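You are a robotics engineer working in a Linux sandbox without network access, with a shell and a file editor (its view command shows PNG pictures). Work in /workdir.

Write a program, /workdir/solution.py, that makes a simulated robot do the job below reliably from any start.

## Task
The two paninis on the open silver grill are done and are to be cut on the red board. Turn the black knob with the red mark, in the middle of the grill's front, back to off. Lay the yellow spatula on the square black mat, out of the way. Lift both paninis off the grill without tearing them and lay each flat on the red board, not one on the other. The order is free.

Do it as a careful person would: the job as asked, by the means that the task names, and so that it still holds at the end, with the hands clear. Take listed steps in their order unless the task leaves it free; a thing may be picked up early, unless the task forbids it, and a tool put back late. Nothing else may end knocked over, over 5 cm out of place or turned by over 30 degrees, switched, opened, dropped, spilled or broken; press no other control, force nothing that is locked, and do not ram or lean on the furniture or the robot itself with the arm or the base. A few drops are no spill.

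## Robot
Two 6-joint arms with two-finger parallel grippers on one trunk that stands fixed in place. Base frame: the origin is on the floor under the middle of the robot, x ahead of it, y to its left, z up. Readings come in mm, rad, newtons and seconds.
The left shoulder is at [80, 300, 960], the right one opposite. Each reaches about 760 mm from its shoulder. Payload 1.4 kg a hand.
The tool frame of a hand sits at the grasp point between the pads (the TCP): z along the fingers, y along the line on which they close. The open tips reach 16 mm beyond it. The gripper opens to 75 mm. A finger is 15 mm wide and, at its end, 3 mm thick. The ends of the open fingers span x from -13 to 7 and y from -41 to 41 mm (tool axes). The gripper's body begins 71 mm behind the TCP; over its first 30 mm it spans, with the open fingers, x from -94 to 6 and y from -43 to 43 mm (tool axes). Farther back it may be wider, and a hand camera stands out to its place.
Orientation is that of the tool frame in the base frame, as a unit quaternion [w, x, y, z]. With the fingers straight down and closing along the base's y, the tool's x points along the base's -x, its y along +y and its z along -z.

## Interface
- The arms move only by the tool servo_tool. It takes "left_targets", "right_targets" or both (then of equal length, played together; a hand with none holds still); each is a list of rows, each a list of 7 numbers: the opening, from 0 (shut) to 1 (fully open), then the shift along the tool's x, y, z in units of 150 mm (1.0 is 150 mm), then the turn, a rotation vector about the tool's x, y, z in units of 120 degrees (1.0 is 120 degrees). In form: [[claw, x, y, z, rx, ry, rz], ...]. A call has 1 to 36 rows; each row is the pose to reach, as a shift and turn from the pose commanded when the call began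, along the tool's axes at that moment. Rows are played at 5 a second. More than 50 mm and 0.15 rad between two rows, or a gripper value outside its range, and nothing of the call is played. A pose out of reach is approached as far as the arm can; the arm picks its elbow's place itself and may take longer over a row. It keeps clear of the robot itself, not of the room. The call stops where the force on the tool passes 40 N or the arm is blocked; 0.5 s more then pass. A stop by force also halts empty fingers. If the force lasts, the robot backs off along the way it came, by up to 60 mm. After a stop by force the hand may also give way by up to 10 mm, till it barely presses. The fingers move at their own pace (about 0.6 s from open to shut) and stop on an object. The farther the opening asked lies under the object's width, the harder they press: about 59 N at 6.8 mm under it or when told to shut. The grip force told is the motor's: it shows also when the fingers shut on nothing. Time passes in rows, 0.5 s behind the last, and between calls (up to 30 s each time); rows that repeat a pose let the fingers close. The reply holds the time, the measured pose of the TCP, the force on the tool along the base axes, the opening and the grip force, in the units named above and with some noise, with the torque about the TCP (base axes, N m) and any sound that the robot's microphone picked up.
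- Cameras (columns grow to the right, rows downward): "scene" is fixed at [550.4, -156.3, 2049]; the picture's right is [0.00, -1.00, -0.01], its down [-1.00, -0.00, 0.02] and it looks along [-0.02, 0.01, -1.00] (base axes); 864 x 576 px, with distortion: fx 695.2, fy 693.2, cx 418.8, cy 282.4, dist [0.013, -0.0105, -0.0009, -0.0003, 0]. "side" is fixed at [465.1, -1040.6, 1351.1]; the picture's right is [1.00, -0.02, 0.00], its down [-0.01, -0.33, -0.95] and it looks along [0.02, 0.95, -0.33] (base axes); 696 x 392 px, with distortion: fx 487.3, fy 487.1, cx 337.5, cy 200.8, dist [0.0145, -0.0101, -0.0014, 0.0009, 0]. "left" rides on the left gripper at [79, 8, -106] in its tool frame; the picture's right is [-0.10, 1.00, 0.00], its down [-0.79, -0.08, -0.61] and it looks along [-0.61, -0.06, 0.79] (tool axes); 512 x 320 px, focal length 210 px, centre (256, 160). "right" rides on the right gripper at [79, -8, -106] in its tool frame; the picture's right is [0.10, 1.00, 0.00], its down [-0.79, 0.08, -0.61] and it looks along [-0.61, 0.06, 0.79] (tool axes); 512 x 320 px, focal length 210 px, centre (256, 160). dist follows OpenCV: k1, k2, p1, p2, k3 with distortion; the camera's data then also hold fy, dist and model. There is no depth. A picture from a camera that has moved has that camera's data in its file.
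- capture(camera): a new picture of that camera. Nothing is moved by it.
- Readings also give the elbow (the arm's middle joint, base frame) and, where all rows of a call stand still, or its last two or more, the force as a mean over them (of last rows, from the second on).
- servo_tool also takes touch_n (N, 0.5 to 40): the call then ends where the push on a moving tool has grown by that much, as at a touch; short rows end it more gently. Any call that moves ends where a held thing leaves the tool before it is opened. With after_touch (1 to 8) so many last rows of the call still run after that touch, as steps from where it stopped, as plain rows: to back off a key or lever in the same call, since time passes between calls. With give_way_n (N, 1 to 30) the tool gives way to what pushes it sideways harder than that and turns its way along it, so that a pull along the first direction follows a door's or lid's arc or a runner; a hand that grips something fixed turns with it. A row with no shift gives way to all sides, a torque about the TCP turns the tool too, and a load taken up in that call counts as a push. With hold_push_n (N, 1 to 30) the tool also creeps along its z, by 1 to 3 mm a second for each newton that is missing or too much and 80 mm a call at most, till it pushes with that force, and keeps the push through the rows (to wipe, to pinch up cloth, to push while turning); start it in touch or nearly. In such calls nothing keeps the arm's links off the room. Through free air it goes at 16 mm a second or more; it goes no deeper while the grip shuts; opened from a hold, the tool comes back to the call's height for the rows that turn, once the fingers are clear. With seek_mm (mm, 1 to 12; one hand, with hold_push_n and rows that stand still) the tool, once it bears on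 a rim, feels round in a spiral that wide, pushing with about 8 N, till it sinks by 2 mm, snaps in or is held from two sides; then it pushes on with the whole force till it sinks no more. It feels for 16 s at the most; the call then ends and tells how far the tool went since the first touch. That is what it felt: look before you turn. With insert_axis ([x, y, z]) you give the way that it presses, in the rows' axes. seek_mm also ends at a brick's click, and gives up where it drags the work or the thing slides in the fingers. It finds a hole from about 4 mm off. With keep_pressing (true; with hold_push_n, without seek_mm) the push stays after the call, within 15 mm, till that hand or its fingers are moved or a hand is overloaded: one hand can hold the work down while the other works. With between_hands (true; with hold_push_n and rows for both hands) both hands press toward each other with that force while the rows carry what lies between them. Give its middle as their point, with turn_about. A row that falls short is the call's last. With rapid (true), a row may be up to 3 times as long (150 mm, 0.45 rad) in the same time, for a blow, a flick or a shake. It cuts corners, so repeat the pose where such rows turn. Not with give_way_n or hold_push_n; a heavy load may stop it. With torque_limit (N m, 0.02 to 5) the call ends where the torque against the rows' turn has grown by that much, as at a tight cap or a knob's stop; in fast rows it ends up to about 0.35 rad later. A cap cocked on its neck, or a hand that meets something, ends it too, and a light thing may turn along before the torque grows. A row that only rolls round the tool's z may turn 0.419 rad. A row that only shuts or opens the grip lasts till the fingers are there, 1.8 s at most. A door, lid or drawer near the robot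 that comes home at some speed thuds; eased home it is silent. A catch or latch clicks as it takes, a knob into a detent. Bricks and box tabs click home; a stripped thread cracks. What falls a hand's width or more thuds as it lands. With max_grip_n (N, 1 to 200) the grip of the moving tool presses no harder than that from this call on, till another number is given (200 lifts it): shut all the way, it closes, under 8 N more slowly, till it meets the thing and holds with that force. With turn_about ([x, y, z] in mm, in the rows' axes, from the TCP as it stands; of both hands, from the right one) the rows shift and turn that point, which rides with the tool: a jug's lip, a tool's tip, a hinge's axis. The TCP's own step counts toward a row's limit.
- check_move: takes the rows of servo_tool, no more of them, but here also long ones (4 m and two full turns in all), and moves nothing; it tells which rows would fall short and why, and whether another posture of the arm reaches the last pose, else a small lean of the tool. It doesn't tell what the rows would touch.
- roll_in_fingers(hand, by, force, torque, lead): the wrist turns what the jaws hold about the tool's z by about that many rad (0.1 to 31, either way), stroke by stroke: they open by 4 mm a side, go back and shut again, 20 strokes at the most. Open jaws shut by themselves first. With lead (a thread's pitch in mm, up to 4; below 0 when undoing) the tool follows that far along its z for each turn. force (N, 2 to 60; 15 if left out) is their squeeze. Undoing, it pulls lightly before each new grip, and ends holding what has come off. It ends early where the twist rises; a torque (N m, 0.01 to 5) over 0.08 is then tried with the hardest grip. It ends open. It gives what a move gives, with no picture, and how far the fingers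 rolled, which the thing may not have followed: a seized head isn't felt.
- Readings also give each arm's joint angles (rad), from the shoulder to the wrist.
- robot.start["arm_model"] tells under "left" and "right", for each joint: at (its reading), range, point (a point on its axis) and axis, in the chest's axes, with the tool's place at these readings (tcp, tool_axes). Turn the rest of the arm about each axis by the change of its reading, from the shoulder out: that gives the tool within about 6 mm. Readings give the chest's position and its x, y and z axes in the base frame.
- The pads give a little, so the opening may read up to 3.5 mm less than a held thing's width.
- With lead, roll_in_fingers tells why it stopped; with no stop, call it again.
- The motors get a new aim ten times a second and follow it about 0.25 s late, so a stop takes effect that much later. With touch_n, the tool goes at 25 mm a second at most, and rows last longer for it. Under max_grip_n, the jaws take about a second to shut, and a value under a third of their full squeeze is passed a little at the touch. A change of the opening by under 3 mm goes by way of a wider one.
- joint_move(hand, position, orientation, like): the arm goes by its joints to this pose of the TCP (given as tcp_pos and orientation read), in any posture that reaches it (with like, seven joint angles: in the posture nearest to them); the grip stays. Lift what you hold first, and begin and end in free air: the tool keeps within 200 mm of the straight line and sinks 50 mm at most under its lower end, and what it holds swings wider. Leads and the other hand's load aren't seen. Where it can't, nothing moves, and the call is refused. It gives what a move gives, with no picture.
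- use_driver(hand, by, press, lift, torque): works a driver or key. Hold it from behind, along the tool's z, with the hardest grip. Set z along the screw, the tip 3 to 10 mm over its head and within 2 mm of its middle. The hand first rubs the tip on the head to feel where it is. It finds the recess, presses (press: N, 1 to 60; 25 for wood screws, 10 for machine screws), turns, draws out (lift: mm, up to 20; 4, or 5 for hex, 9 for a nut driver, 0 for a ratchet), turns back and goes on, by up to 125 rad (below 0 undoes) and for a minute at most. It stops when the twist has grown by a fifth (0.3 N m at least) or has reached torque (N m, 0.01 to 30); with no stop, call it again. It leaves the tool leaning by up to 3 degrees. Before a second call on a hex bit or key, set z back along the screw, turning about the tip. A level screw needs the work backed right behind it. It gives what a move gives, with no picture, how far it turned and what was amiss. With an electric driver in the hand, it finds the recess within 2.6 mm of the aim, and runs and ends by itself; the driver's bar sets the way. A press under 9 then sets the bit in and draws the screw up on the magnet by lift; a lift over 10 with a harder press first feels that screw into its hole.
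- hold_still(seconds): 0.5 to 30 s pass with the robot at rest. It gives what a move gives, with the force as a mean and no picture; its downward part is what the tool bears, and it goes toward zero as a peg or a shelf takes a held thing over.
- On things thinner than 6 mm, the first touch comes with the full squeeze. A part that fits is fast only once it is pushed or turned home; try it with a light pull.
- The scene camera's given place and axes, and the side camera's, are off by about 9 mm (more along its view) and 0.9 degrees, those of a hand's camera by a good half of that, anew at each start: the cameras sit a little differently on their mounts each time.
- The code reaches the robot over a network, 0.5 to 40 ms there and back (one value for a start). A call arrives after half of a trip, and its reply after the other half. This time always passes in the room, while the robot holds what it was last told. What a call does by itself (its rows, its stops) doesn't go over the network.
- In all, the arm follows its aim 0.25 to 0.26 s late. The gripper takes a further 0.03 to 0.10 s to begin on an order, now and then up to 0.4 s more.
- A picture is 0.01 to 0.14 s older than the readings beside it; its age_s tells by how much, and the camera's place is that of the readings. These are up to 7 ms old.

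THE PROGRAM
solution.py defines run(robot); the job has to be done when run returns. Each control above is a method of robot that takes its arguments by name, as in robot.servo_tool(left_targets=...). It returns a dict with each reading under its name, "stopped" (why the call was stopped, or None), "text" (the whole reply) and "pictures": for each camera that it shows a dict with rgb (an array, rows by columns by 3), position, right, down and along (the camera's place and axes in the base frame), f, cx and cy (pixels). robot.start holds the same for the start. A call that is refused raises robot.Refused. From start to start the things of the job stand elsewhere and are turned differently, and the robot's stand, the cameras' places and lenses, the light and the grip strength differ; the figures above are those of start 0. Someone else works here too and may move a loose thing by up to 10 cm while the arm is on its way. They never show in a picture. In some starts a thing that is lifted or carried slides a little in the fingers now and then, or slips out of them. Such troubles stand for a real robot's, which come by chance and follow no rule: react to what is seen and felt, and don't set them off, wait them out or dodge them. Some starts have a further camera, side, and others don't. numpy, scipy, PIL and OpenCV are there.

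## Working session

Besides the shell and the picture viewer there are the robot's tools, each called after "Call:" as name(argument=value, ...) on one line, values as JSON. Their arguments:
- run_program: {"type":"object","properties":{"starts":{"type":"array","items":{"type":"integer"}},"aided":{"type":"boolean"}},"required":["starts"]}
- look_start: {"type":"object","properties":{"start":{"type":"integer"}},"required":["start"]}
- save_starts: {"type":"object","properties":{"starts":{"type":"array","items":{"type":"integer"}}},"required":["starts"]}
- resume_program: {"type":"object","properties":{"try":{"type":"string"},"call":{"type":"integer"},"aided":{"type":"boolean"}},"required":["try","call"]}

Start 0 reads:
time: 0.0
left_tcp_pos: [306.2, 301.8, 1033.2]
left_orientation: [0.003, 0.0, 1.0, 0.002]
left_force: [-0.2, 0.8, -1.1]
left_moment: [-0.05, 0.0, 0.01]
left_gripper_width: 75.1
left_grasp_force: 0.1
left_joint angles: [-0.003, 0.084, 0.0, 1.525, 1.527, 1.574, -0.005]
left_elbow: [102.1, 300.0, 1223.0]
right_tcp_pos: [236.4, -463.5, 1034.5]
right_orientation: [-0.001, 0.002, 1.0, -0.006]
right_force: [-0.6, 0.7, -0.5]
right_moment: [-0.02, 0.0, 0.0]
right_gripper_width: 75.1
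right_grasp_force: 0.0
right_joint angles: [-0.632, 0.024, 0.0, 1.585, 1.529, 1.581, -0.628]
right_elbow: [81.0, -316.1, 1223.9]
chest position: [0.2, 0.1, 960.0]
chest axes: [[1.0, 0.0, 0.0], [0.0, 1.0, 0.0], [0.0, 0.0, 1.0]]
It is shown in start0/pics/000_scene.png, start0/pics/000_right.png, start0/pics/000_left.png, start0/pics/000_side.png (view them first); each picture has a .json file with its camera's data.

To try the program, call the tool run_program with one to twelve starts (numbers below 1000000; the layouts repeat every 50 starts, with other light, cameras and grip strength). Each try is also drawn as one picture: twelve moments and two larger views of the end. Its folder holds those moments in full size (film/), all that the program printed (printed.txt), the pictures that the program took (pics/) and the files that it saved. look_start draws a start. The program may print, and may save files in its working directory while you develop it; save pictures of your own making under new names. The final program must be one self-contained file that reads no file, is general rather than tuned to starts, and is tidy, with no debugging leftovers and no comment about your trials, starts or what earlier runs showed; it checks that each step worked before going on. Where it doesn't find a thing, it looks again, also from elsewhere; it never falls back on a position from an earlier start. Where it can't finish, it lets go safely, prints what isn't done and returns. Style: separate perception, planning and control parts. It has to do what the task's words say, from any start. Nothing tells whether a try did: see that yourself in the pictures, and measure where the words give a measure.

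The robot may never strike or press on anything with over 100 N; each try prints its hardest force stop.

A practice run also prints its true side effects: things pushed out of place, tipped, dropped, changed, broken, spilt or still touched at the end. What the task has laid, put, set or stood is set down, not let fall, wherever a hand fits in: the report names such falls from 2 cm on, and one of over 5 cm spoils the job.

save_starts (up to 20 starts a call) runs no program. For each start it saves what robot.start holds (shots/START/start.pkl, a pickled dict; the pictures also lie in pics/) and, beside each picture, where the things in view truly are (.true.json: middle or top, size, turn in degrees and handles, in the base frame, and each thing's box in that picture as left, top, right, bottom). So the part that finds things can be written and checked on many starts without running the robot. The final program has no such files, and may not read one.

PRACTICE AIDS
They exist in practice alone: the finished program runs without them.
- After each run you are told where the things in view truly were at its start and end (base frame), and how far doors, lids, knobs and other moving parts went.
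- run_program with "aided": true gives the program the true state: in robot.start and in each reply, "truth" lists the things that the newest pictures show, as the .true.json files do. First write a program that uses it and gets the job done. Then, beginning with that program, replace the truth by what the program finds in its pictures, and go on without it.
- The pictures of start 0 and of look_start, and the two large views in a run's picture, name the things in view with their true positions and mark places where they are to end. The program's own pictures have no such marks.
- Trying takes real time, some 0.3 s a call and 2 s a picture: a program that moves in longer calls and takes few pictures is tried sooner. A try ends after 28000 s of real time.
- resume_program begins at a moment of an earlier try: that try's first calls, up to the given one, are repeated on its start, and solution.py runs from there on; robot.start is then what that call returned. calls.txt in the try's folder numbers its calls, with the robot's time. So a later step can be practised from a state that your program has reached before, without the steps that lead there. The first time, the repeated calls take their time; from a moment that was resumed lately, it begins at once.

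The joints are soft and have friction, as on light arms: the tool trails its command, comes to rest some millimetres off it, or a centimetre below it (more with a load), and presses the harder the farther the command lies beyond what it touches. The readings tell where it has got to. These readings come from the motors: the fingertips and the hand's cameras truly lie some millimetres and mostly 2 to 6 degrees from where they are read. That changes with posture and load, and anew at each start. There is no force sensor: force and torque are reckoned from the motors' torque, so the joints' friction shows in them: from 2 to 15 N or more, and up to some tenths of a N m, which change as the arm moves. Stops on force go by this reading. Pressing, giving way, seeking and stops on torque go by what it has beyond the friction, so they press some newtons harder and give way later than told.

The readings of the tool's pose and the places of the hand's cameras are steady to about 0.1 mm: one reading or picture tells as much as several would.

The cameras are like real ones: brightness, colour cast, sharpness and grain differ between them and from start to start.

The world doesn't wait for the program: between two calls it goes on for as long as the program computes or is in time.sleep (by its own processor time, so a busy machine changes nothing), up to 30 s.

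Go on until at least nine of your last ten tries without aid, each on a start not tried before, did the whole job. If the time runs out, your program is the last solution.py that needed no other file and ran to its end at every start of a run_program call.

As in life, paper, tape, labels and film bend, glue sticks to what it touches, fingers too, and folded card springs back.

```bash
cd /workdir; ls -laR . | head -50; for f in start0/pics/*.json; do echo $f; cat $f; echo; done; nproc; free -g; python3 -V; pip list 2>/dev/null
```

```text
.:
total 16
drwxr-xr-x  4 agent agent 4096 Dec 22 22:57 .
drwxr-xr-x 22 root  root  4096 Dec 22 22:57 ..
drwxr-xr-x  2 agent agent 4096 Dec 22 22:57 pics
drwxr-xr-x  3 agent agent 4096 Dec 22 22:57 start0

./pics:
total 8
drwxr-xr-x 2 agent agent 4096 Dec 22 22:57 .
drwxr-xr-x 4 agent agent 4096 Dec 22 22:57 ..

./start0:
total 12
drwxr-xr-x 3 agent agent 4096 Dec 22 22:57 .
drwxr-xr-x 4 agent agent 4096 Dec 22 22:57 ..
drwxr-xr-x 2 agent agent 4096 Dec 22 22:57 pics

./start0/pics:
total 1560
drwxr-xr-x 2 agent agent   4096 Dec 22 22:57 .
drwxr-xr-x 3 agent agent   4096 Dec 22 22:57 ..
-rw-r--r-- 1 agent agent    196 Jan  1  1970 000_left.json
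-rw-r--r-- 1 agent agent 249277 Jan  1  1970 000_left.png
-rw-r--r-- 1 agent agent    198 Jan  1  1970 000_right.json
-rw-r--r-- 1 agent agent 193795 Jan  1  1970 000_right.png
-rw-r--r-- 1 agent agent    277 Jan  1  1970 000_scene.json
-rw-r--r-- 1 agent agent 773179 Jan  1  1970 000_scene.png
-rw-r--r-- 1 agent agent    277 Jan  1  1970 000_side.json
-rw-r--r-- 1 agent agent 351558 Jan  1  1970 000_side.png
start0/pics/000_left.json
{"position": [226.4, 309.1, 1139.0], "right": [0.0999, 0.995, 0.0054], "down": [0.7833, -0.0821, 0.6163], "along": [0.6136, -0.0573, -0.7875], "f": 210.2, "cx": 256.0, "cy": 160.0, "age_s": 0.088}
start0/pics/000_right.json
{"position": [157.0, -469.4, 1141.0], "right": [-0.0912, 0.9958, -0.0108], "down": [0.7886, 0.0788, 0.6099], "along": [0.6081, 0.0471, -0.7924], "f": 210.2, "cx": 256.0, "cy": 160.0, "age_s": 0.086}
start0/pics/000_scene.json
{"position": [550.4, -156.3, 2049.0], "right": [0.0, -0.9999, -0.0148], "down": [-0.9997, -0.0003, 0.0226], "along": [-0.0226, 0.0148, -0.9996], "f": 695.2, "cx": 418.8, "cy": 282.4, "fy": 693.2, "dist": [0.013, -0.0105, -0.0009, -0.0003, 0], "model": "radial", "age_s": 0.107}
start0/pics/000_side.json
{"position": [465.1, -1040.6, 1351.1], "right": [0.9998, -0.0218, 0.0], "down": [-0.0071, -0.3261, -0.9453], "along": [0.0206, 0.9451, -0.3261], "f": 487.3, "cx": 337.5, "cy": 200.8, "fy": 487.1, "dist": [0.0145, -0.0101, -0.0014, 0.0009, 0], "model": "radial", "age_s": 0.084}
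2
               total        used        free      shared  buff/cache   available
Mem:               3           0           3           0           0           3
Swap:              0           0           0
Python 3.13.15
```

View /workdir/start0/pics/000_scene.png

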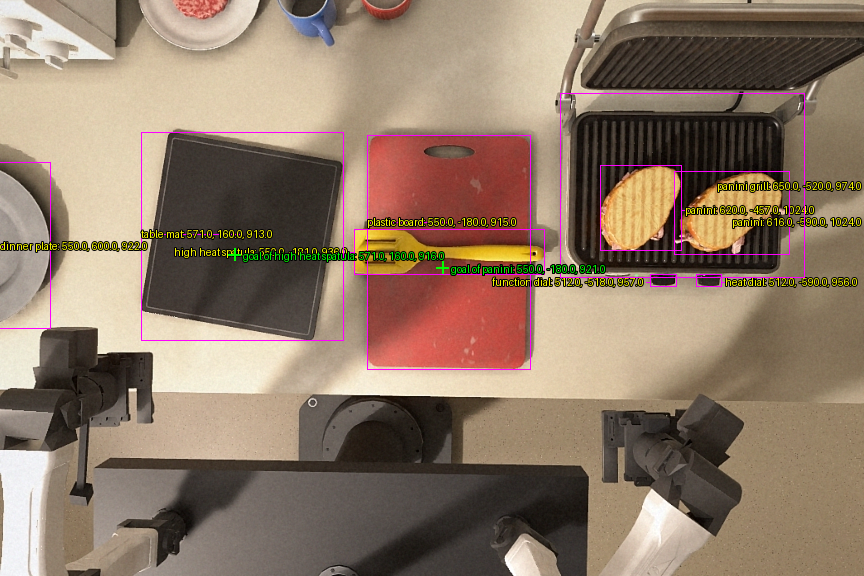

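View /workdir/start0/pics/000_right.png

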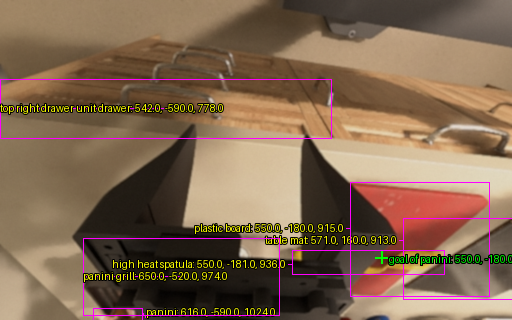

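View /workdir/start0/pics/000_left.png

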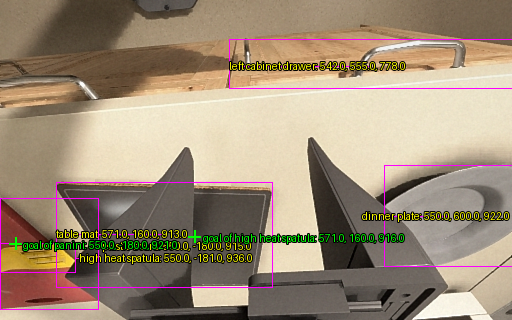

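View /workdir/start0/pics/000_side.png

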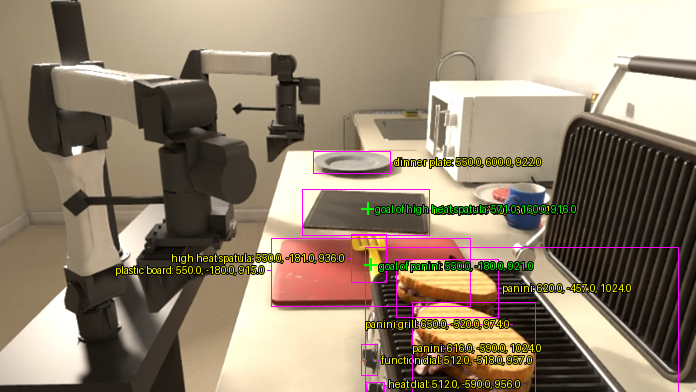

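Call:
save_starts(starts=[0,1,2,3,4,5,6,7,8,9,10,11,12,13,14,15,16,17,18,19])

```text
shots/0: start.pkl, pics/000_scene.true.json, pics/000_right.true.json, pics/000_left.true.json, pics/000_side.true.json
shots/1: start.pkl, pics/000_scene.true.json, pics/000_right.true.json, pics/000_left.true.json, pics/000_side.true.json
shots/2: start.pkl, pics/000_scene.true.json, pics/000_right.true.json, pics/000_left.true.json, pics/000_side.true.json
shots/3: start.pkl, pics/000_scene.true.json, pics/000_right.true.json, pics/000_left.true.json, pics/000_side.true.json
shots/4: start.pkl, pics/000_scene.true.json, pics/000_right.true.json, pics/000_left.true.json, pics/000_side.true.json
shots/5: start.pkl, pics/000_scene.true.json, pics/000_right.true.json, pics/000_left.true.json, pics/000_side.true.json
shots/6: start.pkl, pics/000_scene.true.json, pics/000_right.true.json, pics/000_left.true.json, pics/000_side.true.json
shots/7: start.pkl, pics/000_scene.true.json, pics/000_right.true.json, pics/000_left.true.json, pics/000_side.true.json
shots/8: start.pkl, pics/000_scene.true.json, pics/000_right.true.json, pics/000_left.true.json, pics/000_side.true.json
shots/9: start.pkl, pics/000_scene.true.json, pics/000_right.true.json, pics/000_left.true.json, pics/000_side.true.json
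shots/10: start.pkl, pics/000_scene.true.json, pics/000_right.true.json, pics/000_left.true.json, pics/000_side.true.json
shots/11: start.pkl, pics/000_scene.true.json, pics/000_right.true.json, pics/000_left.true.json, pics/000_side.true.json
shots/12: start.pkl, pics/000_scene.true.json, pics/000_right.true.json, pics/000_left.true.json, pics/000_side.true.json
shots/13: start.pkl, pics/000_scene.true.json, pics/000_right.true.json, pics/000_left.true.json, pics/000_side.true.json
shots/14: start.pkl, pics/000_scene.true.json, pics/000_right.true.json, pics/000_left.true.json, pics/000_side.true.json
shots/15: start.pkl, pics/000_scene.true.json, pics/000_right.true.json, pics/000_left.true.json, pics/000_side.true.json
shots/16: start.pkl, pics/000_scene.true.json, pics/000_right.true.json, pics/000_left.true.json, pics/000_side.true.json
shots/17: start.pkl, pics/000_scene.true.json, pics/000_right.true.json, pics/000_left.true.json, pics/000_side.true.json
shots/18: start.pkl, pics/000_scene.true.json, pics/000_right.true.json, pics/000_left.true.json, pics/000_side.true.json
shots/19: start.pkl, pics/000_scene.true.json, pics/000_right.true.json, pics/000_left.true.json, pics/000_side.true.json
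```

```bash
cd /workdir; ls -R shots/0; cat shots/0/pics/000_scene.true.json; echo; cat shots/0/pics/000_side.true.json; python3 -c "
import pickle, numpy as np
d=pickle.load(open('shots/0/start.pkl','rb'))
for k,v in d.items():
    if k=='pictures':
        for c,p in v.items():
            print(c,{a:(b.shape if a=='rgb' else b) for a,b in p.items()})
    else: print(k,':',v)
import scipy, cv2, PIL
print(scipy.__version__, cv2.__version__, PIL.__version__, np.__version__)
"
```

```text
shots/0:
pics
start.pkl

shots/0/pics:
000_left.json
000_left.png
000_left.true.json
000_right.json
000_right.png
000_right.true.json
000_scene.json
000_scene.png
000_scene.true.json
000_side.json
000_side.png
000_side.true.json
{"time_s": 0.0, "things": [{"name": "function dial", "centre": [512.0, -518.0, 957.0], "handles": [[509.0, -518.0, 958.0]], "moves": "turns", "axis": [0.98, 0.0, -0.17], "pivot": [521.0, -518.0, 956.0], "now": 80.5, "shut_open": [0.0, 80.0], "box": [650, 274, 676, 286]}, {"name": "high heat spatula", "centre": [550.0, -181.0, 936.0], "size": [310.0, 74.0, 33.0], "yaw": -90.0, "tilt": 1, "foot_top_z": [917.0, 956.0], "box": [354, 229, 544, 274]}, {"name": "table mat", "top": [571.0, 160.0, 916.0], "size": [240.0, 232.0], "yaw": 171.0}, {"name": "panini", "centre": [620.0, -457.0, 1024.0], "corners": [[679.0, -474.0, 1037.0], [599.0, -406.0, 1011.0], [558.0, -441.0, 1015.0], [648.0, -512.0, 1036.0]], "top_z": 1044.0, "box": [600, 165, 681, 250]}, {"name": "board", "top": [550.0, -180.0, 921.0], "size": [350.0, 234.0], "yaw": 0.0}, {"name": "panini", "centre": [616.0, -590.0, 1024.0], "corners": [[671.0, -623.0, 1037.0], [600.0, -524.0, 1010.0], [558.0, -560.0, 1011.0], [628.0, -657.0, 1037.0]], "top_z": 1044.0, "box": [674, 171, 789, 254]}, {"name": "heat dial",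 "centre": [512.0, -590.0, 956.0], "handles": [[508.0, -590.0, 957.0]], "moves": "turns", "axis": [0.98, 0.0, -0.17], "pivot": [521.0, -590.0, 955.0], "now": 216.0, "shut_open": [0.0, 216.0], "box": [696, 274, 721, 286]}, {"name": "table mat", "centre": [571.0, 160.0, 913.0], "size": [300.0, 290.0, 6.0], "yaw": 171.0, "tilt": 0, "foot_top_z": [910.0, 916.0], "box": [141, 132, 343, 340]}, {"name": "dinner plate", "centre": [550.0, 600.0, 922.0], "size": [270.0, 266.0, 25.0], "yaw": -90.0, "tilt": 0, "foot_top_z": [910.0, 935.0], "box": [-29, 162, 50, 328]}, {"name": "top right drawer unit drawer", "centre": [542.0, -590.0, 778.0], "handles": [[295.0, -590.0, 796.0]], "moves": "slides", "axis": [-1.0, 0.0, 0.0], "now": 0.0, "shut_open": [0.0, 475.0]}, {"name": "panini grill", "centre": [650.0, -520.0, 974.0], "size": [334.0, 272.0, 127.0], "yaw": -90.0, "tilt": 0, "foot_top_z": [910.0, 1037.0], "box": [560, 93, 804, 277]}, {"name": "left cabinet drawer", "centre": [542.0, 555.0, 778.0], "handles": [[295.0, 555.0, 796.0]], "moves": "slides", "axis": [-1.0, 0.0, 0.0], "now": 0.0, "shut_open": [0.0, 475.0]}, {"name": "plastic board", "centre": [550.0, -180.0, 915.0], "size": [380.0, 260.0, 11.0], "yaw": 0.0, "tilt": 0, "foot_top_z": [910.0, 921.0], "box": [367, 135, 530, 369]}]}
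{"time_s": 0.0, "things": [{"name": "function dial", "centre": [512.0, -518.0, 957.0], "handles": [[509.0, -518.0, 958.0]], "moves": "turns", "axis": [0.98, 0.0, -0.17], "pivot": [521.0, -518.0, 956.0], "now": 80.5, "shut_open": [0.0, 80.0], "box": [361, 344, 377, 375]}, {"name": "high heat spatula", "centre": [550.0, -181.0, 936.0], "size": [310.0, 74.0, 33.0], "yaw": -90.0, "tilt": 1, "foot_top_z": [917.0, 956.0], "box": [351, 234, 386, 282]}, {"name": "table mat", "top": [571.0, 160.0, 916.0], "size": [240.0, 232.0], "yaw": 171.0}, {"name": "panini", "centre": [620.0, -457.0, 1024.0], "corners": [[679.0, -474.0, 1037.0], [599.0, -406.0, 1011.0], [558.0, -441.0, 1015.0], [648.0, -512.0, 1036.0]], "top_z": 1044.0, "box": [396, 259, 498, 317]}, {"name": "board", "top": [550.0, -180.0, 921.0], "size": [350.0, 234.0], "yaw": 0.0}, {"name": "panini", "centre": [616.0, -590.0, 1024.0], "corners": [[671.0, -623.0, 1037.0], [600.0, -524.0, 1010.0], [558.0, -560.0, 1011.0], [628.0, -657.0, 1037.0]], "top_z": 1044.0, "box": [412, 302, 535, 402]}, {"name": "heat dial", "centre": [512.0, -590.0, 956.0], "handles": [[508.0, -590.0, 957.0]], "moves": "turns", "axis": [0.98, 0.0, -0.17], "pivot": [521.0, -590.0, 955.0], "now": 216.0, "shut_open": [0.0, 216.0], "box": [366, 382, 384, 402]}, {"name": "table mat", "centre": [571.0, 160.0, 913.0], "size": [300.0, 290.0, 6.0], "yaw": 171.0, "tilt": 0, "foot_top_z": [910.0, 916.0], "box": [302, 189, 429, 235]}, {"name": "dinner plate", "centre": [550.0, 600.0, 922.0], "size": [270.0, 266.0, 25.0], "yaw": -90.0, "tilt": 0, "foot_top_z": [910.0, 935.0], "box": [313, 151, 390, 173]}, {"name": "top right drawer unit drawer", "centre": [542.0, -590.0, 778.0], "handles": [[295.0, -590.0, 796.0]], "moves": "slides", "axis": [-1.0, 0.0, 0.0], "now":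 0.0, "shut_open": [0.0, 475.0]}, {"name": "panini grill", "centre": [650.0, -520.0, 974.0], "size": [334.0, 272.0, 127.0], "yaw": -90.0, "tilt": 0, "foot_top_z": [910.0, 1037.0], "box": [365, 247, 678, 402]}, {"name": "left cabinet drawer", "centre": [542.0, 555.0, 778.0], "handles": [[295.0, 555.0, 796.0]], "moves": "slides", "axis": [-1.0, 0.0, 0.0], "now": 0.0, "shut_open": [0.0, 475.0]}, {"name": "plastic board", "centre": [550.0, -180.0, 915.0], "size": [380.0, 260.0, 11.0], "yaw": 0.0, "tilt": 0, "foot_top_z": [910.0, 921.0], "box": [271, 238, 470, 306]}]}stopped : None
text : time: 0.0
left_tcp_pos: [306.2, 301.8, 1033.2]
left_orientation: [0.003, 0.0, 1.0, 0.002]
left_force: [-0.2, 0.8, -1.1]
left_moment: [-0.05, 0.0, 0.01]
left_gripper_width: 75.1
left_grasp_force: 0.1
left_joint angles: [-0.003, 0.084, 0.0, 1.525, 1.527, 1.574, -0.005]
left_elbow: [102.1, 300.0, 1223.0]
right_tcp_pos: [236.4, -463.5, 1034.5]
right_orientation: [-0.001, 0.002, 1.0, -0.006]
right_force: [-0.6, 0.7, -0.5]
right_moment: [-0.02, 0.0, 0.0]
right_gripper_width: 75.1
right_grasp_force: 0.0
right_joint angles: [-0.632, 0.024, 0.0, 1.585, 1.529, 1.581, -0.628]
right_elbow: [81.0, -316.1, 1223.9]
chest position: [0.2, 0.1, 960.0]
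chest axes: [[1.0, 0.0, 0.0], [0.0, 1.0, 0.0], [0.0, 0.0, 1.0]]
time : 0.0
left_tcp_pos : [306.2, 301.8, 1033.2]
left_orientation : [0.003, 0.0, 1.0, 0.002]
left_force : [-0.2, 0.8, -1.1]
left_moment : [-0.05, 0.0, 0.01]
left_gripper_width : 75.1
left_grasp_force : 0.1
left_joint angles : [-0.003, 0.084, 0.0, 1.525, 1.527, 1.574, -0.005]
left_elbow : [102.1, 300.0, 1223.0]
right_tcp_pos : [236.4, -463.5, 1034.5]
right_orientation : [-0.001, 0.002, 1.0, -0.006]
right_force : [-0.6, 0.7, -0.5]
right_moment : [-0.02, 0.0, 0.0]
right_gripper_width : 75.1
right_grasp_force : 0.0
right_joint angles : [-0.632, 0.024, 0.0, 1.585, 1.529, 1.581, -0.628]
right_elbow : [81.0, -316.1, 1223.9]
chest position : [0.2, 0.1, 960.0]
chest axes : [[1.0, 0.0, 0.0], [0.0, 1.0, 0.0], [0.0, 0.0, 1.0]]
scene {'position': array([ 550.4, -156.3, 2049. ]), 'right': array([ 0.    , -0.9999, -0.0148]), 'down': array([-9.997e-01, -3.000e-04,  2.260e-02]), 'along': array([-0.0226,  0.0148, -0.9996]), 'f': 695.2, 'cx': 418.8, 'cy': 282.4, 'fy': 693.2, 'dist': array([ 0.013 , -0.0105, -0.0009, -0.0003,  0.    ]), 'model': 'radial', 'age_s': 0.107, 'rgb': (576, 864, 3)}
right {'position': array([ 157. , -469.4, 1141. ]), 'right': array([-0.0912,  0.9958, -0.0108]), 'down': array([0.7886, 0.0788, 0.6099]), 'along': array([ 0.6081,  0.0471, -0.7924]), 'f': 210.2, 'cx': 256.0, 'cy': 160.0, 'age_s': 0.086, 'rgb': (320, 512, 3)}
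left {'position': array([ 226.4,  309.1, 1139. ]), 'right': array([0.0999, 0.995 , 0.0054]), 'down': array([ 0.7833, -0.0821,  0.6163]), 'along': array([ 0.6136, -0.0573, -0.7875]), 'f': 210.2, 'cx': 256.0, 'cy': 160.0, 'age_s': 0.088, 'rgb': (320, 512, 3)}
side {'position': array([  465.1, -1040.6,  1351.1]), 'right': array([ 0.9998, -0.0218,  0.    ]), 'down': array([-0.0071, -0.3261, -0.9453]), 'along': array([ 0.0206,  0.9451, -0.3261]), 'f': 487.3, 'cx': 337.5, 'cy': 200.8, 'fy': 487.1, 'dist': array([ 0.0145, -0.0101, -0.0014,  0.0009,  0.    ]), 'model': 'radial', 'age_s': 0.084, 'rgb': (392, 696, 3)}
arm_model : {'left': {'at': [-0.00367, 0.08343, 0.0, 1.52524, 1.52786, 1.57516, -0.00436], 'range': [[-2.58309, 3.01942], [-1.53589, 2.05949], [0.0, 0.0], [0.03491, 3.05433], [-1.53589, 1.53589], [0.03491, 3.10669], [-2.05949, 2.05949]], 'point': [[60.0, 300.0, -40.9], [80.0, 300.0, 0.0], [80.0, 300.0, 0.0], [102.0, 300.1, 263.1], [349.1, 301.1, 313.8], [389.0, 301.2, 240.0], [349.6, 301.2, 204.5]], 'axis': [[0.0, 0.0, -1.0], [-0.0037, 1.0, 0.0], [0.0, 0.0, 0.0], [-0.0037, 1.0, 0.0], [-0.0037, 1.0, 0.0], [1.0, 0.0037, 0.0051], [-0.0051, -0.0043, 1.0]], 'slides': [False, False, False, False, False, False, False], 'tcp': [306.3, 301.8, 73.3], 'tool_axes': [[-1.0, 0.0007, -0.0051], [0.0007, 1.0, 0.0044], [0.0051, 0.0043, -1.0]]}, 'right': {'at': [-0.63198, 0.02391, 0.0, 1.58424, 1.52856, 1.58144, -0.62779], 'range': [[-2.58309, 3.01942], [-1.53589, 2.05949], [0.0, 0.0], [0.03491, 3.05433], [-1.53589, 1.53589], [0.03491, 3.10669], [-2.05949, 2.05949]], 'point': [[60.0, -300.0, -40.9], [76.2, -311.8, 0.0], [76.2, -311.8, 0.0], [81.2, -315.5, 263.9], [280.6, -461.5, 314.8], [312.7, -485.0, 241.0], [280.8, -462.1, 205.5]], 'axis': [[0.0, 0.0, 1.0], [0.5908, 0.8069, 0.0], [0.0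, 0.0, 0.0], [0.5908, 0.8069, 0.0], [0.5908, 0.8069, 0.0], [-0.8068, 0.5907, -0.005], [-0.0022, -0.0115, -0.9999]], 'slides': [False, False, False, False, False, False, False], 'tcp': [236.5, -463.4, 74.6], 'tool_axes': [[-1.0, 0.0043, 0.0022], [0.0043, 0.9999, -0.0115], [-0.0022, -0.0115, -0.9999]]}}
1.16.1 4.12.0 12.3.0 2.3.5
```

Call:
save_starts(starts=[20,21,22,23,24,25,26,27,28,29,30,31,32,33,34,35,36,37,38,39])

```text
shots/20: start.pkl, pics/000_scene.true.json, pics/000_right.true.json, pics/000_left.true.json, pics/000_side.true.json
shots/21: start.pkl, pics/000_scene.true.json, pics/000_right.true.json, pics/000_left.true.json, pics/000_side.true.json
shots/22: start.pkl, pics/000_scene.true.json, pics/000_right.true.json, pics/000_left.true.json, pics/000_side.true.json
shots/23: start.pkl, pics/000_scene.true.json, pics/000_right.true.json, pics/000_left.true.json, pics/000_side.true.json
shots/24: start.pkl, pics/000_scene.true.json, pics/000_right.true.json, pics/000_left.true.json, pics/000_side.true.json
shots/25: start.pkl, pics/000_scene.true.json, pics/000_right.true.json, pics/000_left.true.json, pics/000_side.true.json
shots/26: start.pkl, pics/000_scene.true.json, pics/000_right.true.json, pics/000_left.true.json, pics/000_side.true.json
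shots/27: start.pkl, pics/000_scene.true.json, pics/000_right.true.json, pics/000_left.true.json, pics/000_side.true.json
shots/28: start.pkl, pics/000_scene.true.json, pics/000_right.true.json, pics/000_left.true.json, pics/000_side.true.json
shots/29: start.pkl, pics/000_scene.true.json, pics/000_right.true.json, pics/000_left.true.json, pics/000_side.true.json
shots/30: start.pkl, pics/000_scene.true.json, pics/000_right.true.json, pics/000_left.true.json, pics/000_side.true.json
shots/31: start.pkl, pics/000_scene.true.json, pics/000_right.true.json, pics/000_left.true.json, pics/000_side.true.json
shots/32: start.pkl, pics/000_scene.true.json, pics/000_right.true.json, pics/000_left.true.json, pics/000_side.true.json
shots/33: start.pkl, pics/000_scene.true.json, pics/000_right.true.json, pics/000_left.true.json, pics/000_side.true.json
shots/34: start.pkl, pics/000_scene.true.json, pics/000_right.true.json, pics/000_left.true.json, pics/000_side.true.json
shots/35: start.pkl, pics/000_scene.true.json, pics/000_right.true.json, pics/000_left.true.json, pics/000_side.true.json
shots/36: start.pkl, pics/000_scene.true.json, pics/000_right.true.json, pics/000_left.true.json, pics/000_side.true.json
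shots/37: start.pkl, pics/000_scene.true.json, pics/000_right.true.json, pics/000_left.true.json, pics/000_side.true.json
shots/38: start.pkl, pics/000_scene.true.json, pics/000_right.true.json, pics/000_left.true.json, pics/000_side.true.json
shots/39: start.pkl, pics/000_scene.true.json, pics/000_right.true.json, pics/000_left.true.json, pics/000_side.true.json
```

```bash
cd /workdir; mkdir -p dev view; cat > dev/mont.py <<'E'
import sys, pickle, numpy as np, cv2
def load(s): return pickle.load(open(f'/workdir/shots/{s}/start.pkl','rb'))
def mont(ims, cols, path, scale=1.0):
    ims=[cv2.resize(i,None,fx=scale,fy=scale,interpolation=cv2.INTER_AREA if scale<1 else cv2.INTER_CUBIC) for i in ims]
    h=max(i.shape[0] for i in ims); w=max(i.shape[1] for i in ims)
    rows=(len(ims)+cols-1)//cols
    M=np.zeros((rows*h,cols*w,3),np.uint8)
    for k,i in enumerate(ims):
        M[k//cols*h:k//cols*h+i.shape[0],k%cols*w:k%cols*w+i.shape[1]]=i
    cv2.imwrite(path,M[...,::-1])
if __name__=='__main__':
    cam=sys.argv[1]; a,b=int(sys.argv[2]),int(sys.argv[3])
    ims=[]
    for s in range(a,b):
        d=load(s)
        if cam in d['pictures']:
            im=d['pictures'][cam]['rgb'].copy()
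            cv2.putText(im,str(s),(10,30),0,1,(255,0,255),2); ims.append(im)
    mont(ims,3,'/workdir/view/m.png',float(sys.argv[4]))
E
python3 dev/mont.py scene 0 12 0.7
```

```text
(no output)
```

View /workdir/view/m.png

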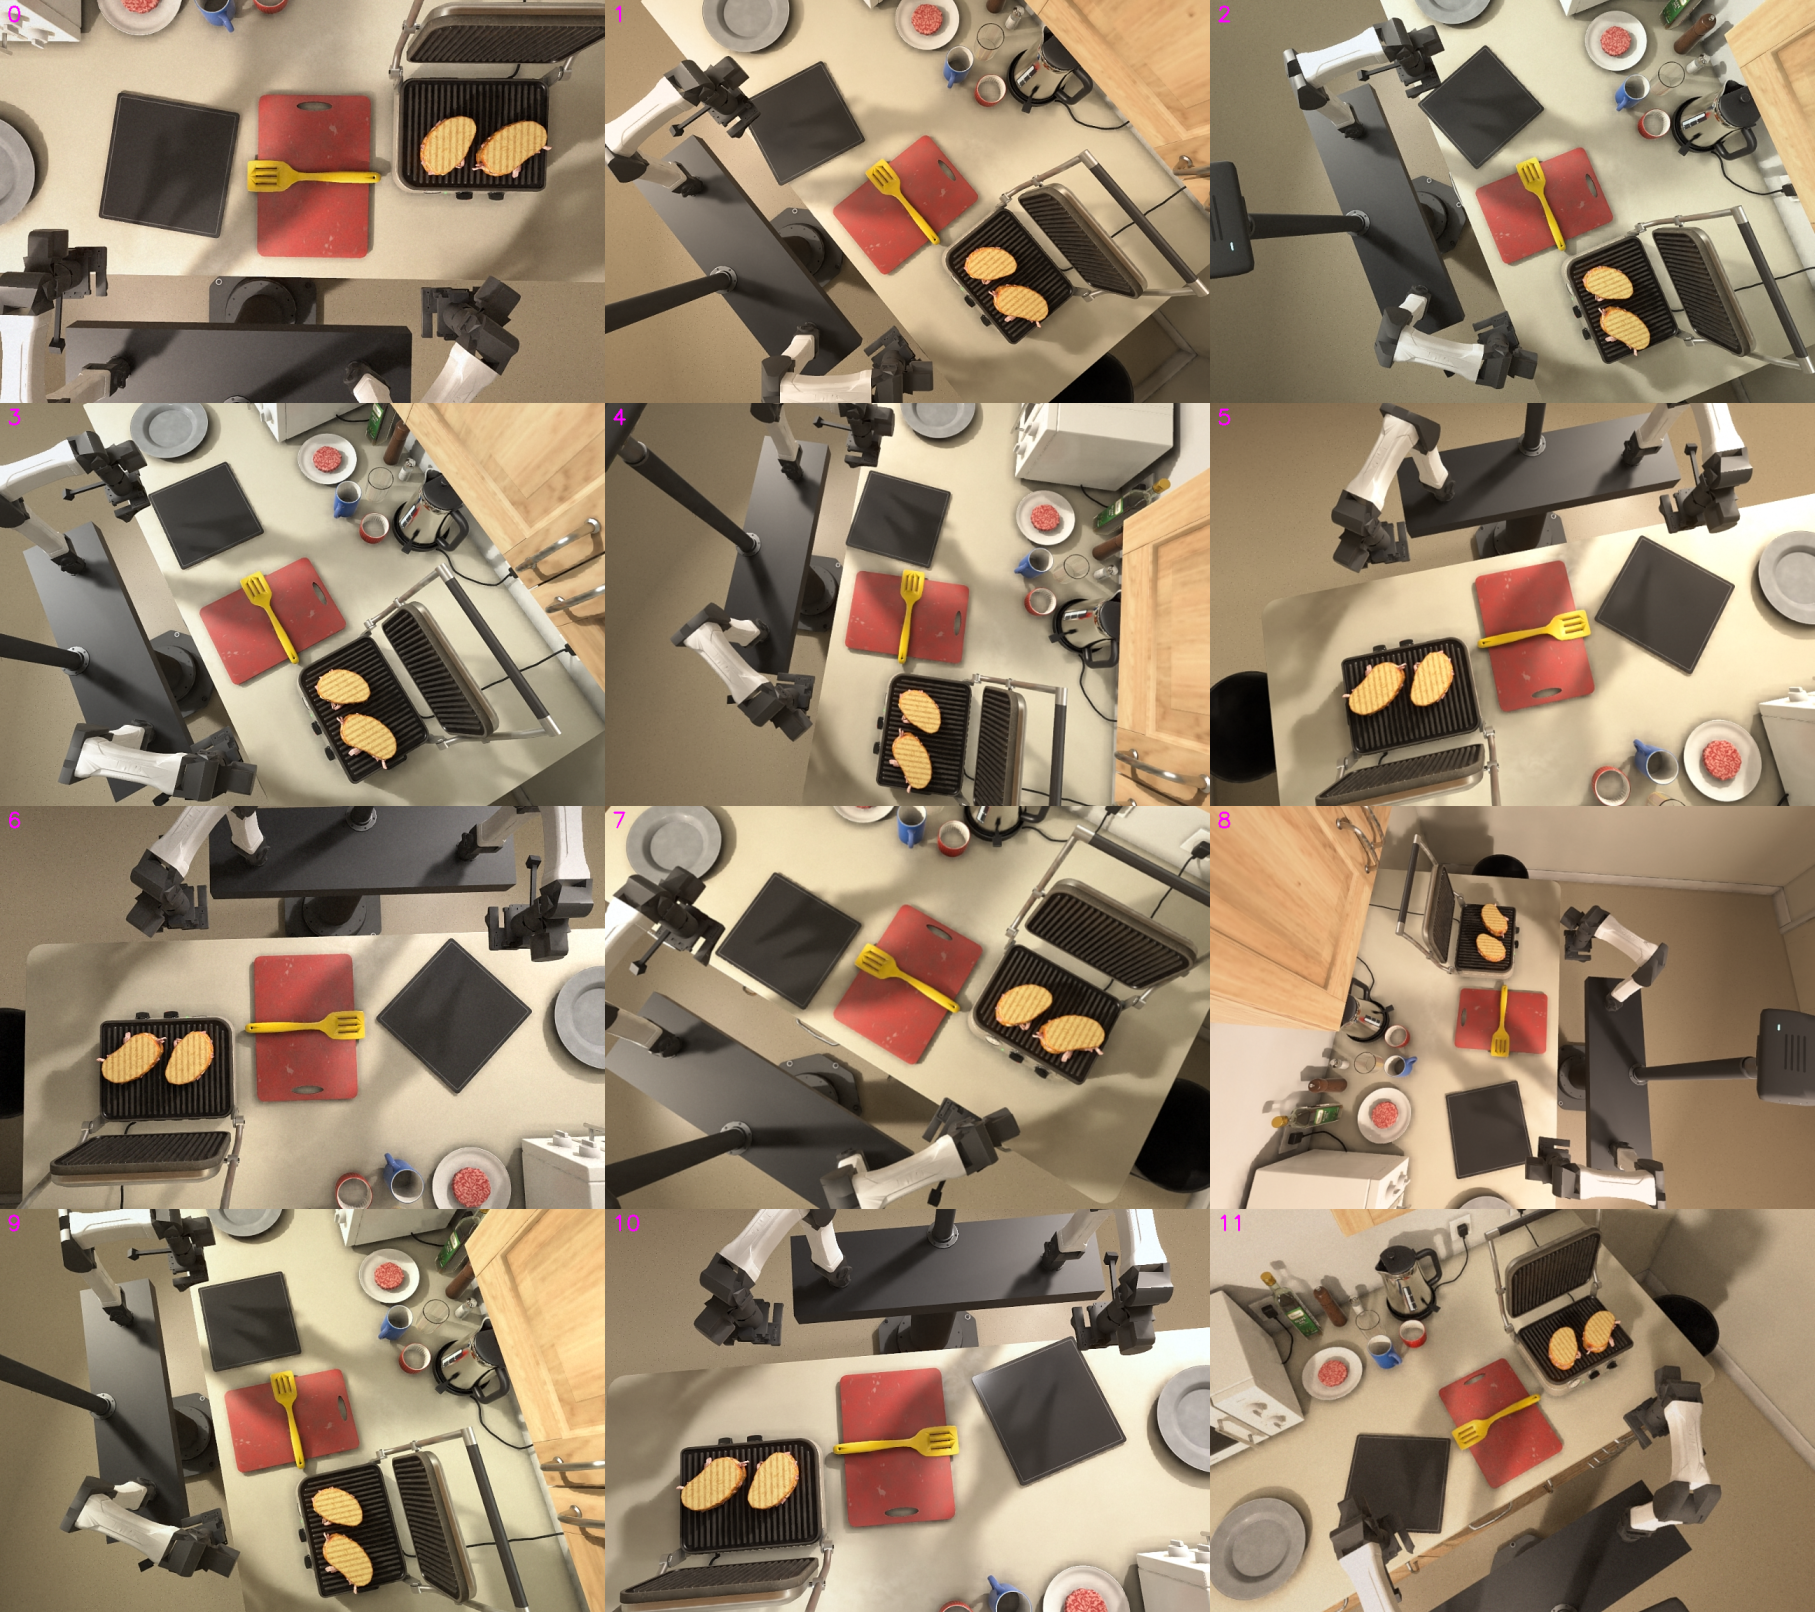

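```bash
cd /workdir; cat > dev/tab.py <<'E'
import json, sys, numpy as np
from mont import load
for s in range(40):
    T=json.load(open(f'/workdir/shots/{s}/pics/000_scene.true.json'))['things']
    d=load(s)
    def g(n): return [t for t in T if t['name']==n and 'centre' in t]
    out=f'{s:2d} '
    for n,k in (('panini grill','G'),('plastic board','B'),('high heat spatula','S'),('table mat','M')):
        for t in g(n): out+=f"{k}{[int(v) for v in t['centre']]} {t['yaw']:.0f} "
    for t in g('function dial'): out+=f"D{[int(v) for v in t['pivot']]} {t['axis']} {t['now']} "
    print(out)
    out='     '
    for t in g('panini'):
        c=np.array(t['corners']); e1=c[1]-c[0]; e2=c[2]-c[1]
        out+=f"P{[int(v) for v in t['centre']]} top {t['top_z']} e {np.linalg.norm(e1):.0f} {np.linalg.norm(e2):.0f} a {np.degrees(np.arctan2(e1[1],e1[0]))%180:.0f}  "
    p=d['pictures']['scene']
    out+=f"cam {p['position']} f {p['f']} {p['rgb'].shape} {list(d['pictures'])[3:]}"
    print(out)
E
cd dev; python3 tab.py
```

```text
 0 G[650, -520, 974] -90 B[550, -180, 915] 0 S[550, -181, 936] -90 M[571, 160, 913] 171 D[521, -518, 956] [0.98, 0.0, -0.17] 80.5 
     P[620, -457, 1024] top 1044.0 e 108 54 a 140  P[616, -590, 1024] top 1044.0 e 125 55 a 126  cam [ 550.4 -156.3 2049. ] f 695.2 (576, 864, 3) ['side']
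 1 G[650, -520, 974] -90 B[550, -180, 915] 0 S[550, -181, 936] -90 M[460, 221, 913] 169 D[521, -518, 956] [0.98, 0.0, -0.17] 80.5 
     P[620, -457, 1024] top 1044.0 e 108 54 a 140  P[616, -590, 1024] top 1044.0 e 125 55 a 126  cam [ 492.9 -206.3 2102. ] f 546.5 (576, 864, 3) ['side']
 2 G[650, -520, 974] -90 B[550, -180, 915] 0 S[550, -181, 936] -90 M[484, 194, 913] -160 D[521, -518, 956] [0.98, 0.0, -0.17] 80.5 
     P[620, -457, 1024] top 1044.0 e 108 54 a 140  P[616, -590, 1024] top 1044.0 e 125 55 a 126  cam [ 411.6 -168.9 2094. ] f 526.4 (576, 864, 3) ['side']
 3 G[650, -520, 974] -90 B[550, -180, 915] 0 S[550, -181, 936] -90 M[518, 241, 913] -91 D[521, -518, 956] [0.98, 0.0, -0.17] 80.5 
     P[620, -457, 1024] top 1044.0 e 108 54 a 140  P[616, -590, 1024] top 1044.0 e 125 55 a 126  cam [ 472.3 -441.1 2034.5] f 539.7 (576, 864, 3) ['side']
 4 G[650, -520, 974] -90 B[550, -180, 915] 0 S[550, -181, 936] -90 M[472, 156, 913] -8 D[521, -518, 956] [0.98, 0.0, -0.17] 80.5 
     P[620, -457, 1024] top 1044.0 e 108 54 a 140  P[616, -590, 1024] top 1044.0 e 125 55 a 126  cam [ 521.2 -329.2 2047.2] f 494.9 (576, 864, 3) ['side']
 5 G[650, -470, 974] -90 S[550, -131, 936] -90 M[539, 251, 913] 48 D[521, -468, 956] [0.98, 0.0, -0.17] 80.5 
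     P[620, -407, 1024] top 1044.0 e 108 54 a 140  P[616, -540, 1024] top 1044.0 e 125 55 a 126  cam [ 652.  -237.7 2064.3] f 594.4 (576, 864, 3) ['side']
 6 G[650, -520, 974] -90 B[550, -180, 915] 0 S[550, -181, 936] -90 M[531, 213, 913] 135 D[521, -518, 956] [0.98, 0.0, -0.17] 80.5 
     P[620, -457, 1024] top 1044.0 e 108 54 a 140  P[616, -590, 1024] top 1044.0 e 125 55 a 126  cam [ 582.8 -230.4 2091.4] f 637.5 (576, 864, 3) ['side']
 7 G[650, -520, 974] -90 B[550, -180, 915] 0 S[550, -181, 936] -90 M[483, 168, 913] 89 D[521, -518, 956] [0.98, 0.0, -0.17] 80.5 
     P[620, -457, 1024] top 1044.0 e 108 54 a 140  P[616, -590, 1024] top 1044.0 e 125 55 a 126  cam [ 311.4 -298.4 2033.2] f 602.5 (576, 864, 3) ['side']
 8 G[650, -520, 974] -90 B[550, -180, 915] 0 S[550, -181, 936] -90 M[572, 245, 913] -75 D[521, -518, 956] [0.98, 0.0, -0.17] 80.5 
     P[620, -457, 1024] top 1044.0 e 108 54 a 140  P[616, -590, 1024] top 1044.0 e 125 55 a 126  cam [ 549.5   72.3 2083. ] f 396.0 (576, 864, 3) ['side']
 9 G[650, -520, 974] -90 B[550, -180, 915] 0 S[550, -181, 936] -90 M[483, 174, 913] 91 D[521, -518, 956] [0.98, 0.0, -0.17] 80.5 
     P[620, -457, 1024] top 1044.0 e 108 54 a 140  P[616, -590, 1024] top 1044.0 e 125 55 a 126  cam [ 511.6 -371.2 2038.7] f 521.6 (576, 864, 3) ['side']
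10 G[650, -520, 974] -90 B[550, -180, 915] 0 S[550, -181, 936] -90 M[490, 209, 913] 18 D[521, -518, 956] [0.98, 0.0, -0.17] 80.5 
     P[620, -457, 1024] top 1044.0 e 108 54 a 140  P[616, -590, 1024] top 1044.0 e 125 55 a 126  cam [ 677.8 -173.9 2077.8] f 668.7 (576, 864, 3) ['side']
11 G[650, -470, 974] -90 S[550, -131, 936] -90 M[528, 238, 913] -122 D[521, -468, 956] [0.98, 0.0, -0.17] 80.5 
     P[620, -407, 1024] top 1044.0 e 108 54 a 140  P[616, -540, 1024] top 1044.0 e 125 55 a 126  cam [ 177.9   54.  2036.4] f 536.4 (576, 864, 3) ['side']
12 G[650, -520, 974] -90 B[550, -180, 915] 0 S[550, -181, 936] -90 M[528, 195, 913] -107 D[521, -518, 956] [0.98, 0.0, -0.17] 80.5 
     P[620, -457, 1024] top 1044.0 e 108 54 a 140  P[616, -590, 1024] top 1044.0 e 125 55 a 126  cam [ 585.3 -244.2 2071.4] f 476.5 (576, 864, 3) ['side']
13 G[650, -520, 974] -90 B[550, -180, 915] 0 S[550, -181, 936] -90 M[474, 192, 913] -166 D[521, -518, 956] [0.98, 0.0, -0.17] 80.5 
     P[620, -457, 1024] top 1044.0 e 108 54 a 140  P[616, -590, 1024] top 1044.0 e 125 55 a 126  cam [ 662.3 -344.7 2050.5] f 506.2 (576, 864, 3) ['side']
14 G[650, -520, 974] -90 B[550, -180, 915] 0 S[550, -181, 936] -90 M[551, 240, 913] -62 D[521, -518, 956] [0.98, 0.0, -0.17] 80.5 
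     P[620, -457, 1024] top 1044.0 e 108 54 a 140  P[616, -590, 1024] top 1044.0 e 125 55 a 126  cam [ 759.4   -5.3 2063. ] f 651.5 (576, 864, 3) ['side']
15 G[650, -470, 974] -90 S[550, -131, 936] -90 M[535, 272, 913] 68 D[521, -468, 956] [0.98, 0.0, -0.17] 80.5 
     P[620, -407, 1024] top 1044.0 e 108 54 a 140  P[616, -540, 1024] top 1044.0 e 125 55 a 126  cam [ 714.8  -96.  2068.1] f 687.5 (576, 864, 3) ['side']
16 G[650, -520, 974] -90 B[550, -180, 915] 0 S[550, -181, 936] -90 M[492, 215, 913] 171 D[521, -518, 956] [0.98, 0.0, -0.17] 80.5 
     P[620, -457, 1024] top 1044.0 e 108 54 a 140  P[616, -590, 1024] top 1044.0 e 125 55 a 126  cam [ 640.  -254.5 2069.4] f 521.7 (576, 864, 3) ['side']
17 G[650, -520, 974] -90 B[550, -180, 915] 0 S[550, -181, 936] -90 M[571, 171, 913] -28 D[521, -518, 956] [0.98, 0.0, -0.17] 80.5 
     P[620, -457, 1024] top 1044.0 e 108 54 a 140  P[616, -590, 1024] top 1044.0 e 125 55 a 126  cam [ 552.3 -317.8 2053.2] f 481.5 (576, 864, 3) ['side']
18 G[650, -520, 974] -90 B[550, -180, 915] 0 S[550, -181, 936] -90 M[483, 235, 913] 25 D[521, -518, 956] [0.98, 0.0, -0.17] 80.5 
     P[620, -457, 1024] top 1044.0 e 108 54 a 140  P[616, -590, 1024] top 1044.0 e 125 55 a 126  cam [ 457.3  228.4 2061.9] f 485.8 (576, 864, 3) ['side']
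19 G[650, -520, 974] -90 B[550, -180, 915] 0 S[550, -181, 936] -90 M[539, 194, 913] 3 D[521, -518, 956] [0.98, 0.0, -0.17] 80.5 
     P[620, -457, 1024] top 1044.0 e 108 54 a 140  P[616, -590, 1024] top 1044.0 e 125 55 a 126  cam [ 542.2   98.9 2036.1] f 418.1 (576, 864, 3) ['side']
20 G[650, -520, 974] -90 B[550, -180, 915] 0 S[550, -181, 936] -90 M[447, 156, 913] -158 D[521, -518, 956] [0.98, 0.0, -0.17] 80.5 
     P[620, -457, 1024] top 1044.0 e 108 54 a 140  P[616, -590, 1024] top 1044.0 e 125 55 a 126  cam [ 606.2 -324.  2068. ] f 500.5 (576, 864, 3) ['side']
21 G[650, -520, 974] -90 B[550, -180, 915] 0 S[550, -181, 936] -90 M[483, 165, 913] 84 D[521, -518, 956] [0.98, 0.0, -0.17] 80.5 
     P[620, -457, 1024] top 1044.0 e 108 54 a 140  P[616, -590, 1024] top 1044.0 e 125 55 a 126  cam [ 392.8  -74.4 2063.7] f 411.8 (576, 864, 3) ['side']
22 G[650, -520, 974] -90 B[550, -180, 915] 0 S[550, -181, 936] -90 M[564, 146, 913] 173 D[521, -518, 956] [0.98, 0.0, -0.17] 80.5 
     P[620, -457, 1024] top 1044.0 e 108 54 a 140  P[616, -590, 1024] top 1044.0 e 125 55 a 126  cam [ 697.5   -7.8 2010.9] f 647.0 (576, 864, 3) ['side']
23 G[650, -520, 974] -90 B[550, -180, 915] 0 S[550, -181, 936] -90 M[574, 172, 913] -65 D[521, -518, 956] [0.98, 0.0, -0.17] 80.5 
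     P[620, -457, 1024] top 1044.0 e 108 54 a 140  P[616, -590, 1024] top 1044.0 e 125 55 a 126  cam [ 550.   -74.6 2069.7] f 608.8 (576, 864, 3) ['side']
24 G[650, -520, 974] -90 B[550, -180, 915] 0 S[550, -181, 936] -90 M[482, 249, 913] 12 D[521, -518, 956] [0.98, 0.0, -0.17] 80.5 
     P[620, -457, 1024] top 1044.0 e 108 54 a 140  P[616, -590, 1024] top 1044.0 e 125 55 a 126  cam [ 475.9  116.5 2089.9] f 556.0 (576, 864, 3) ['side']
25 S[550, -231, 936] -90 M[423, 130, 913] -86 D[521, -568, 956] [0.98, 0.0, -0.17] 80.5 
     P[620, -507, 1024] top 1044.0 e 108 54 a 140  P[616, -640, 1024] top 1044.0 e 125 55 a 126  cam [ 238.9 -159.7 2142.5] f 616.7 (576, 864, 3) ['side']
26 S[550, -181, 936] -90 M[422, 176, 913] 179 D[521, -518, 956] [0.98, 0.0, -0.17] 80.5 
     P[620, -457, 1024] top 1044.0 e 108 54 a 140  P[616, -590, 1024] top 1044.0 e 125 55 a 126  cam [ 398.3 -162.4 2143. ] f 459.1 (576, 864, 3) ['side']
27 G[650, -570, 974] -90 B[550, -230, 915] 0 S[550, -231, 936] -90 M[527, 217, 913] 89 D[521, -568, 956] [0.98, 0.0, -0.17] 80.5 
     P[620, -507, 1024] top 1044.0 e 108 54 a 140  P[616, -640, 1024] top 1044.0 e 125 55 a 126  cam [ 380.2 -383.8 2069.6] f 619.5 (576, 864, 3) ['side']
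28 G[650, -520, 974] -90 B[550, -180, 915] 0 S[550, -181, 936] -90 M[543, 212, 913] 93 D[521, -518, 956] [0.98, 0.0, -0.17] 80.5 
     P[620, -457, 1024] top 1044.0 e 108 54 a 140  P[616, -590, 1024] top 1044.0 e 125 55 a 126  cam [ 563.3 -131.7 2073.4] f 620.1 (576, 864, 3) ['side']
29 G[650, -520, 974] -90 B[550, -180, 915] 0 S[550, -181, 936] -90 M[533, 234, 913] 94 D[521, -518, 956] [0.98, 0.0, -0.17] 80.5 
     P[620, -457, 1024] top 1044.0 e 108 54 a 140  P[616, -590, 1024] top 1044.0 e 125 55 a 126  cam [ 430.5   -3.  2082.7] f 464.9 (576, 864, 3) ['side']
30 G[650, -520, 974] -90 B[550, -180, 915] 0 S[550, -181, 936] -90 M[467, 170, 913] 75 D[521, -518, 956] [0.98, 0.0, -0.17] 80.5 
     P[620, -457, 1024] top 1044.0 e 108 54 a 140  P[616, -590, 1024] top 1044.0 e 125 55 a 126  cam [ 709.4   45.5 2041.2] f 651.8 (576, 864, 3) ['side']
31 G[650, -470, 974] -90 S[550, -131, 936] -90 M[491, 267, 913] 141 D[521, -468, 956] [0.98, 0.0, -0.17] 80.5 
     P[620, -407, 1024] top 1044.0 e 108 54 a 140  P[616, -540, 1024] top 1044.0 e 125 55 a 126  cam [ 466.3  140.1 2095.8] f 482.7 (576, 864, 3) ['side']
32 G[650, -570, 974] -90 B[550, -230, 915] 0 S[550, -231, 936] -90 M[457, 126, 913] -110 D[521, -568, 956] [0.98, 0.0, -0.17] 80.5 
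     P[620, -507, 1024] top 1044.0 e 108 54 a 140  P[616, -640, 1024] top 1044.0 e 125 55 a 126  cam [ 753.9  -97.1 2046.9] f 684.4 (576, 864, 3) ['side']
33 G[650, -520, 974] -90 B[550, -180, 915] 0 S[550, -181, 936] -90 M[507, 226, 913] 161 D[521, -518, 956] [0.98, 0.0, -0.17] 80.5 
     P[620, -457, 1024] top 1044.0 e 108 54 a 140  P[616, -590, 1024] top 1044.0 e 125 55 a 126  cam [ 742.5  -31.7 2064.5] f 699.2 (576, 864, 3) ['side']
34 G[650, -520, 974] -90 B[550, -180, 915] 0 S[550, -181, 936] -90 M[569, 152, 913] 174 D[521, -518, 956] [0.98, 0.0, -0.17] 80.5 
     P[620, -457, 1024] top 1044.0 e 108 54 a 140  P[616, -590, 1024] top 1044.0 e 125 55 a 126  cam [ 417.9  151.8 2000.5] f 498.0 (576, 864, 3) ['side']
35 G[650, -520, 974] -90 B[550, -180, 915] 0 S[550, -181, 936] -90 M[507, 223, 913] -49 D[521, -518, 956] [0.98, 0.0, -0.17] 80.5 
     P[620, -457, 1024] top 1044.0 e 108 54 a 140  P[616, -590, 1024] top 1044.0 e 125 55 a 126  cam [ 681.4 -131.7 2092.8] f 780.8 (576, 864, 3) ['side']
36 G[650, -520, 974] -90 B[550, -180, 915] 0 S[550, -181, 936] -90 M[524, 159, 913] 75 D[521, -518, 956] [0.98, 0.0, -0.17] 80.5 
     P[620, -457, 1024] top 1044.0 e 108 54 a 140  P[616, -590, 1024] top 1044.0 e 125 55 a 126  cam [ 428.9  -88.4 2065.7] f 381.2 (576, 864, 3) ['side']
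37 G[650, -520, 974] -90 B[550, -180, 915] 0 S[550, -181, 936] -90 M[549, 202, 913] -9 D[521, -518, 956] [0.98, 0.0, -0.17] 80.5 
     P[620, -457, 1024] top 1044.0 e 108 54 a 140  P[616, -590, 1024] top 1044.0 e 125 55 a 126  cam [ 628.5  192.2 2009.6] f 462.2 (576, 864, 3) ['side']
38 G[650, -520, 974] -90 B[550, -180, 915] 0 S[550, -181, 936] -90 M[525, 159, 913] -4 D[521, -518, 956] [0.98, 0.0, -0.17] 80.5 
     P[620, -457, 1024] top 1044.0 e 108 54 a 140  P[616, -590, 1024] top 1044.0 e 125 55 a 126  cam [ 538.  -264.3 2040.7] f 471.2 (576, 864, 3) ['side']
39 G[650, -520, 974] -90 B[550, -180, 915] 0 S[550, -181, 936] -90 M[515, 207, 913] 16 D[521, -518, 956] [0.98, 0.0, -0.17] 80.5 
     P[620, -457, 1024] top 1044.0 e 108 54 a 140  P[616, -590, 1024] top 1044.0 e 125 55 a 126  cam [ 546.7   64.9 2072.1] f 483.7 (576, 864, 3) ['side']
```

```bash
cd /workdir; python3 dev/mont.py side 0 12 0.85
```

```text
(no output)
```

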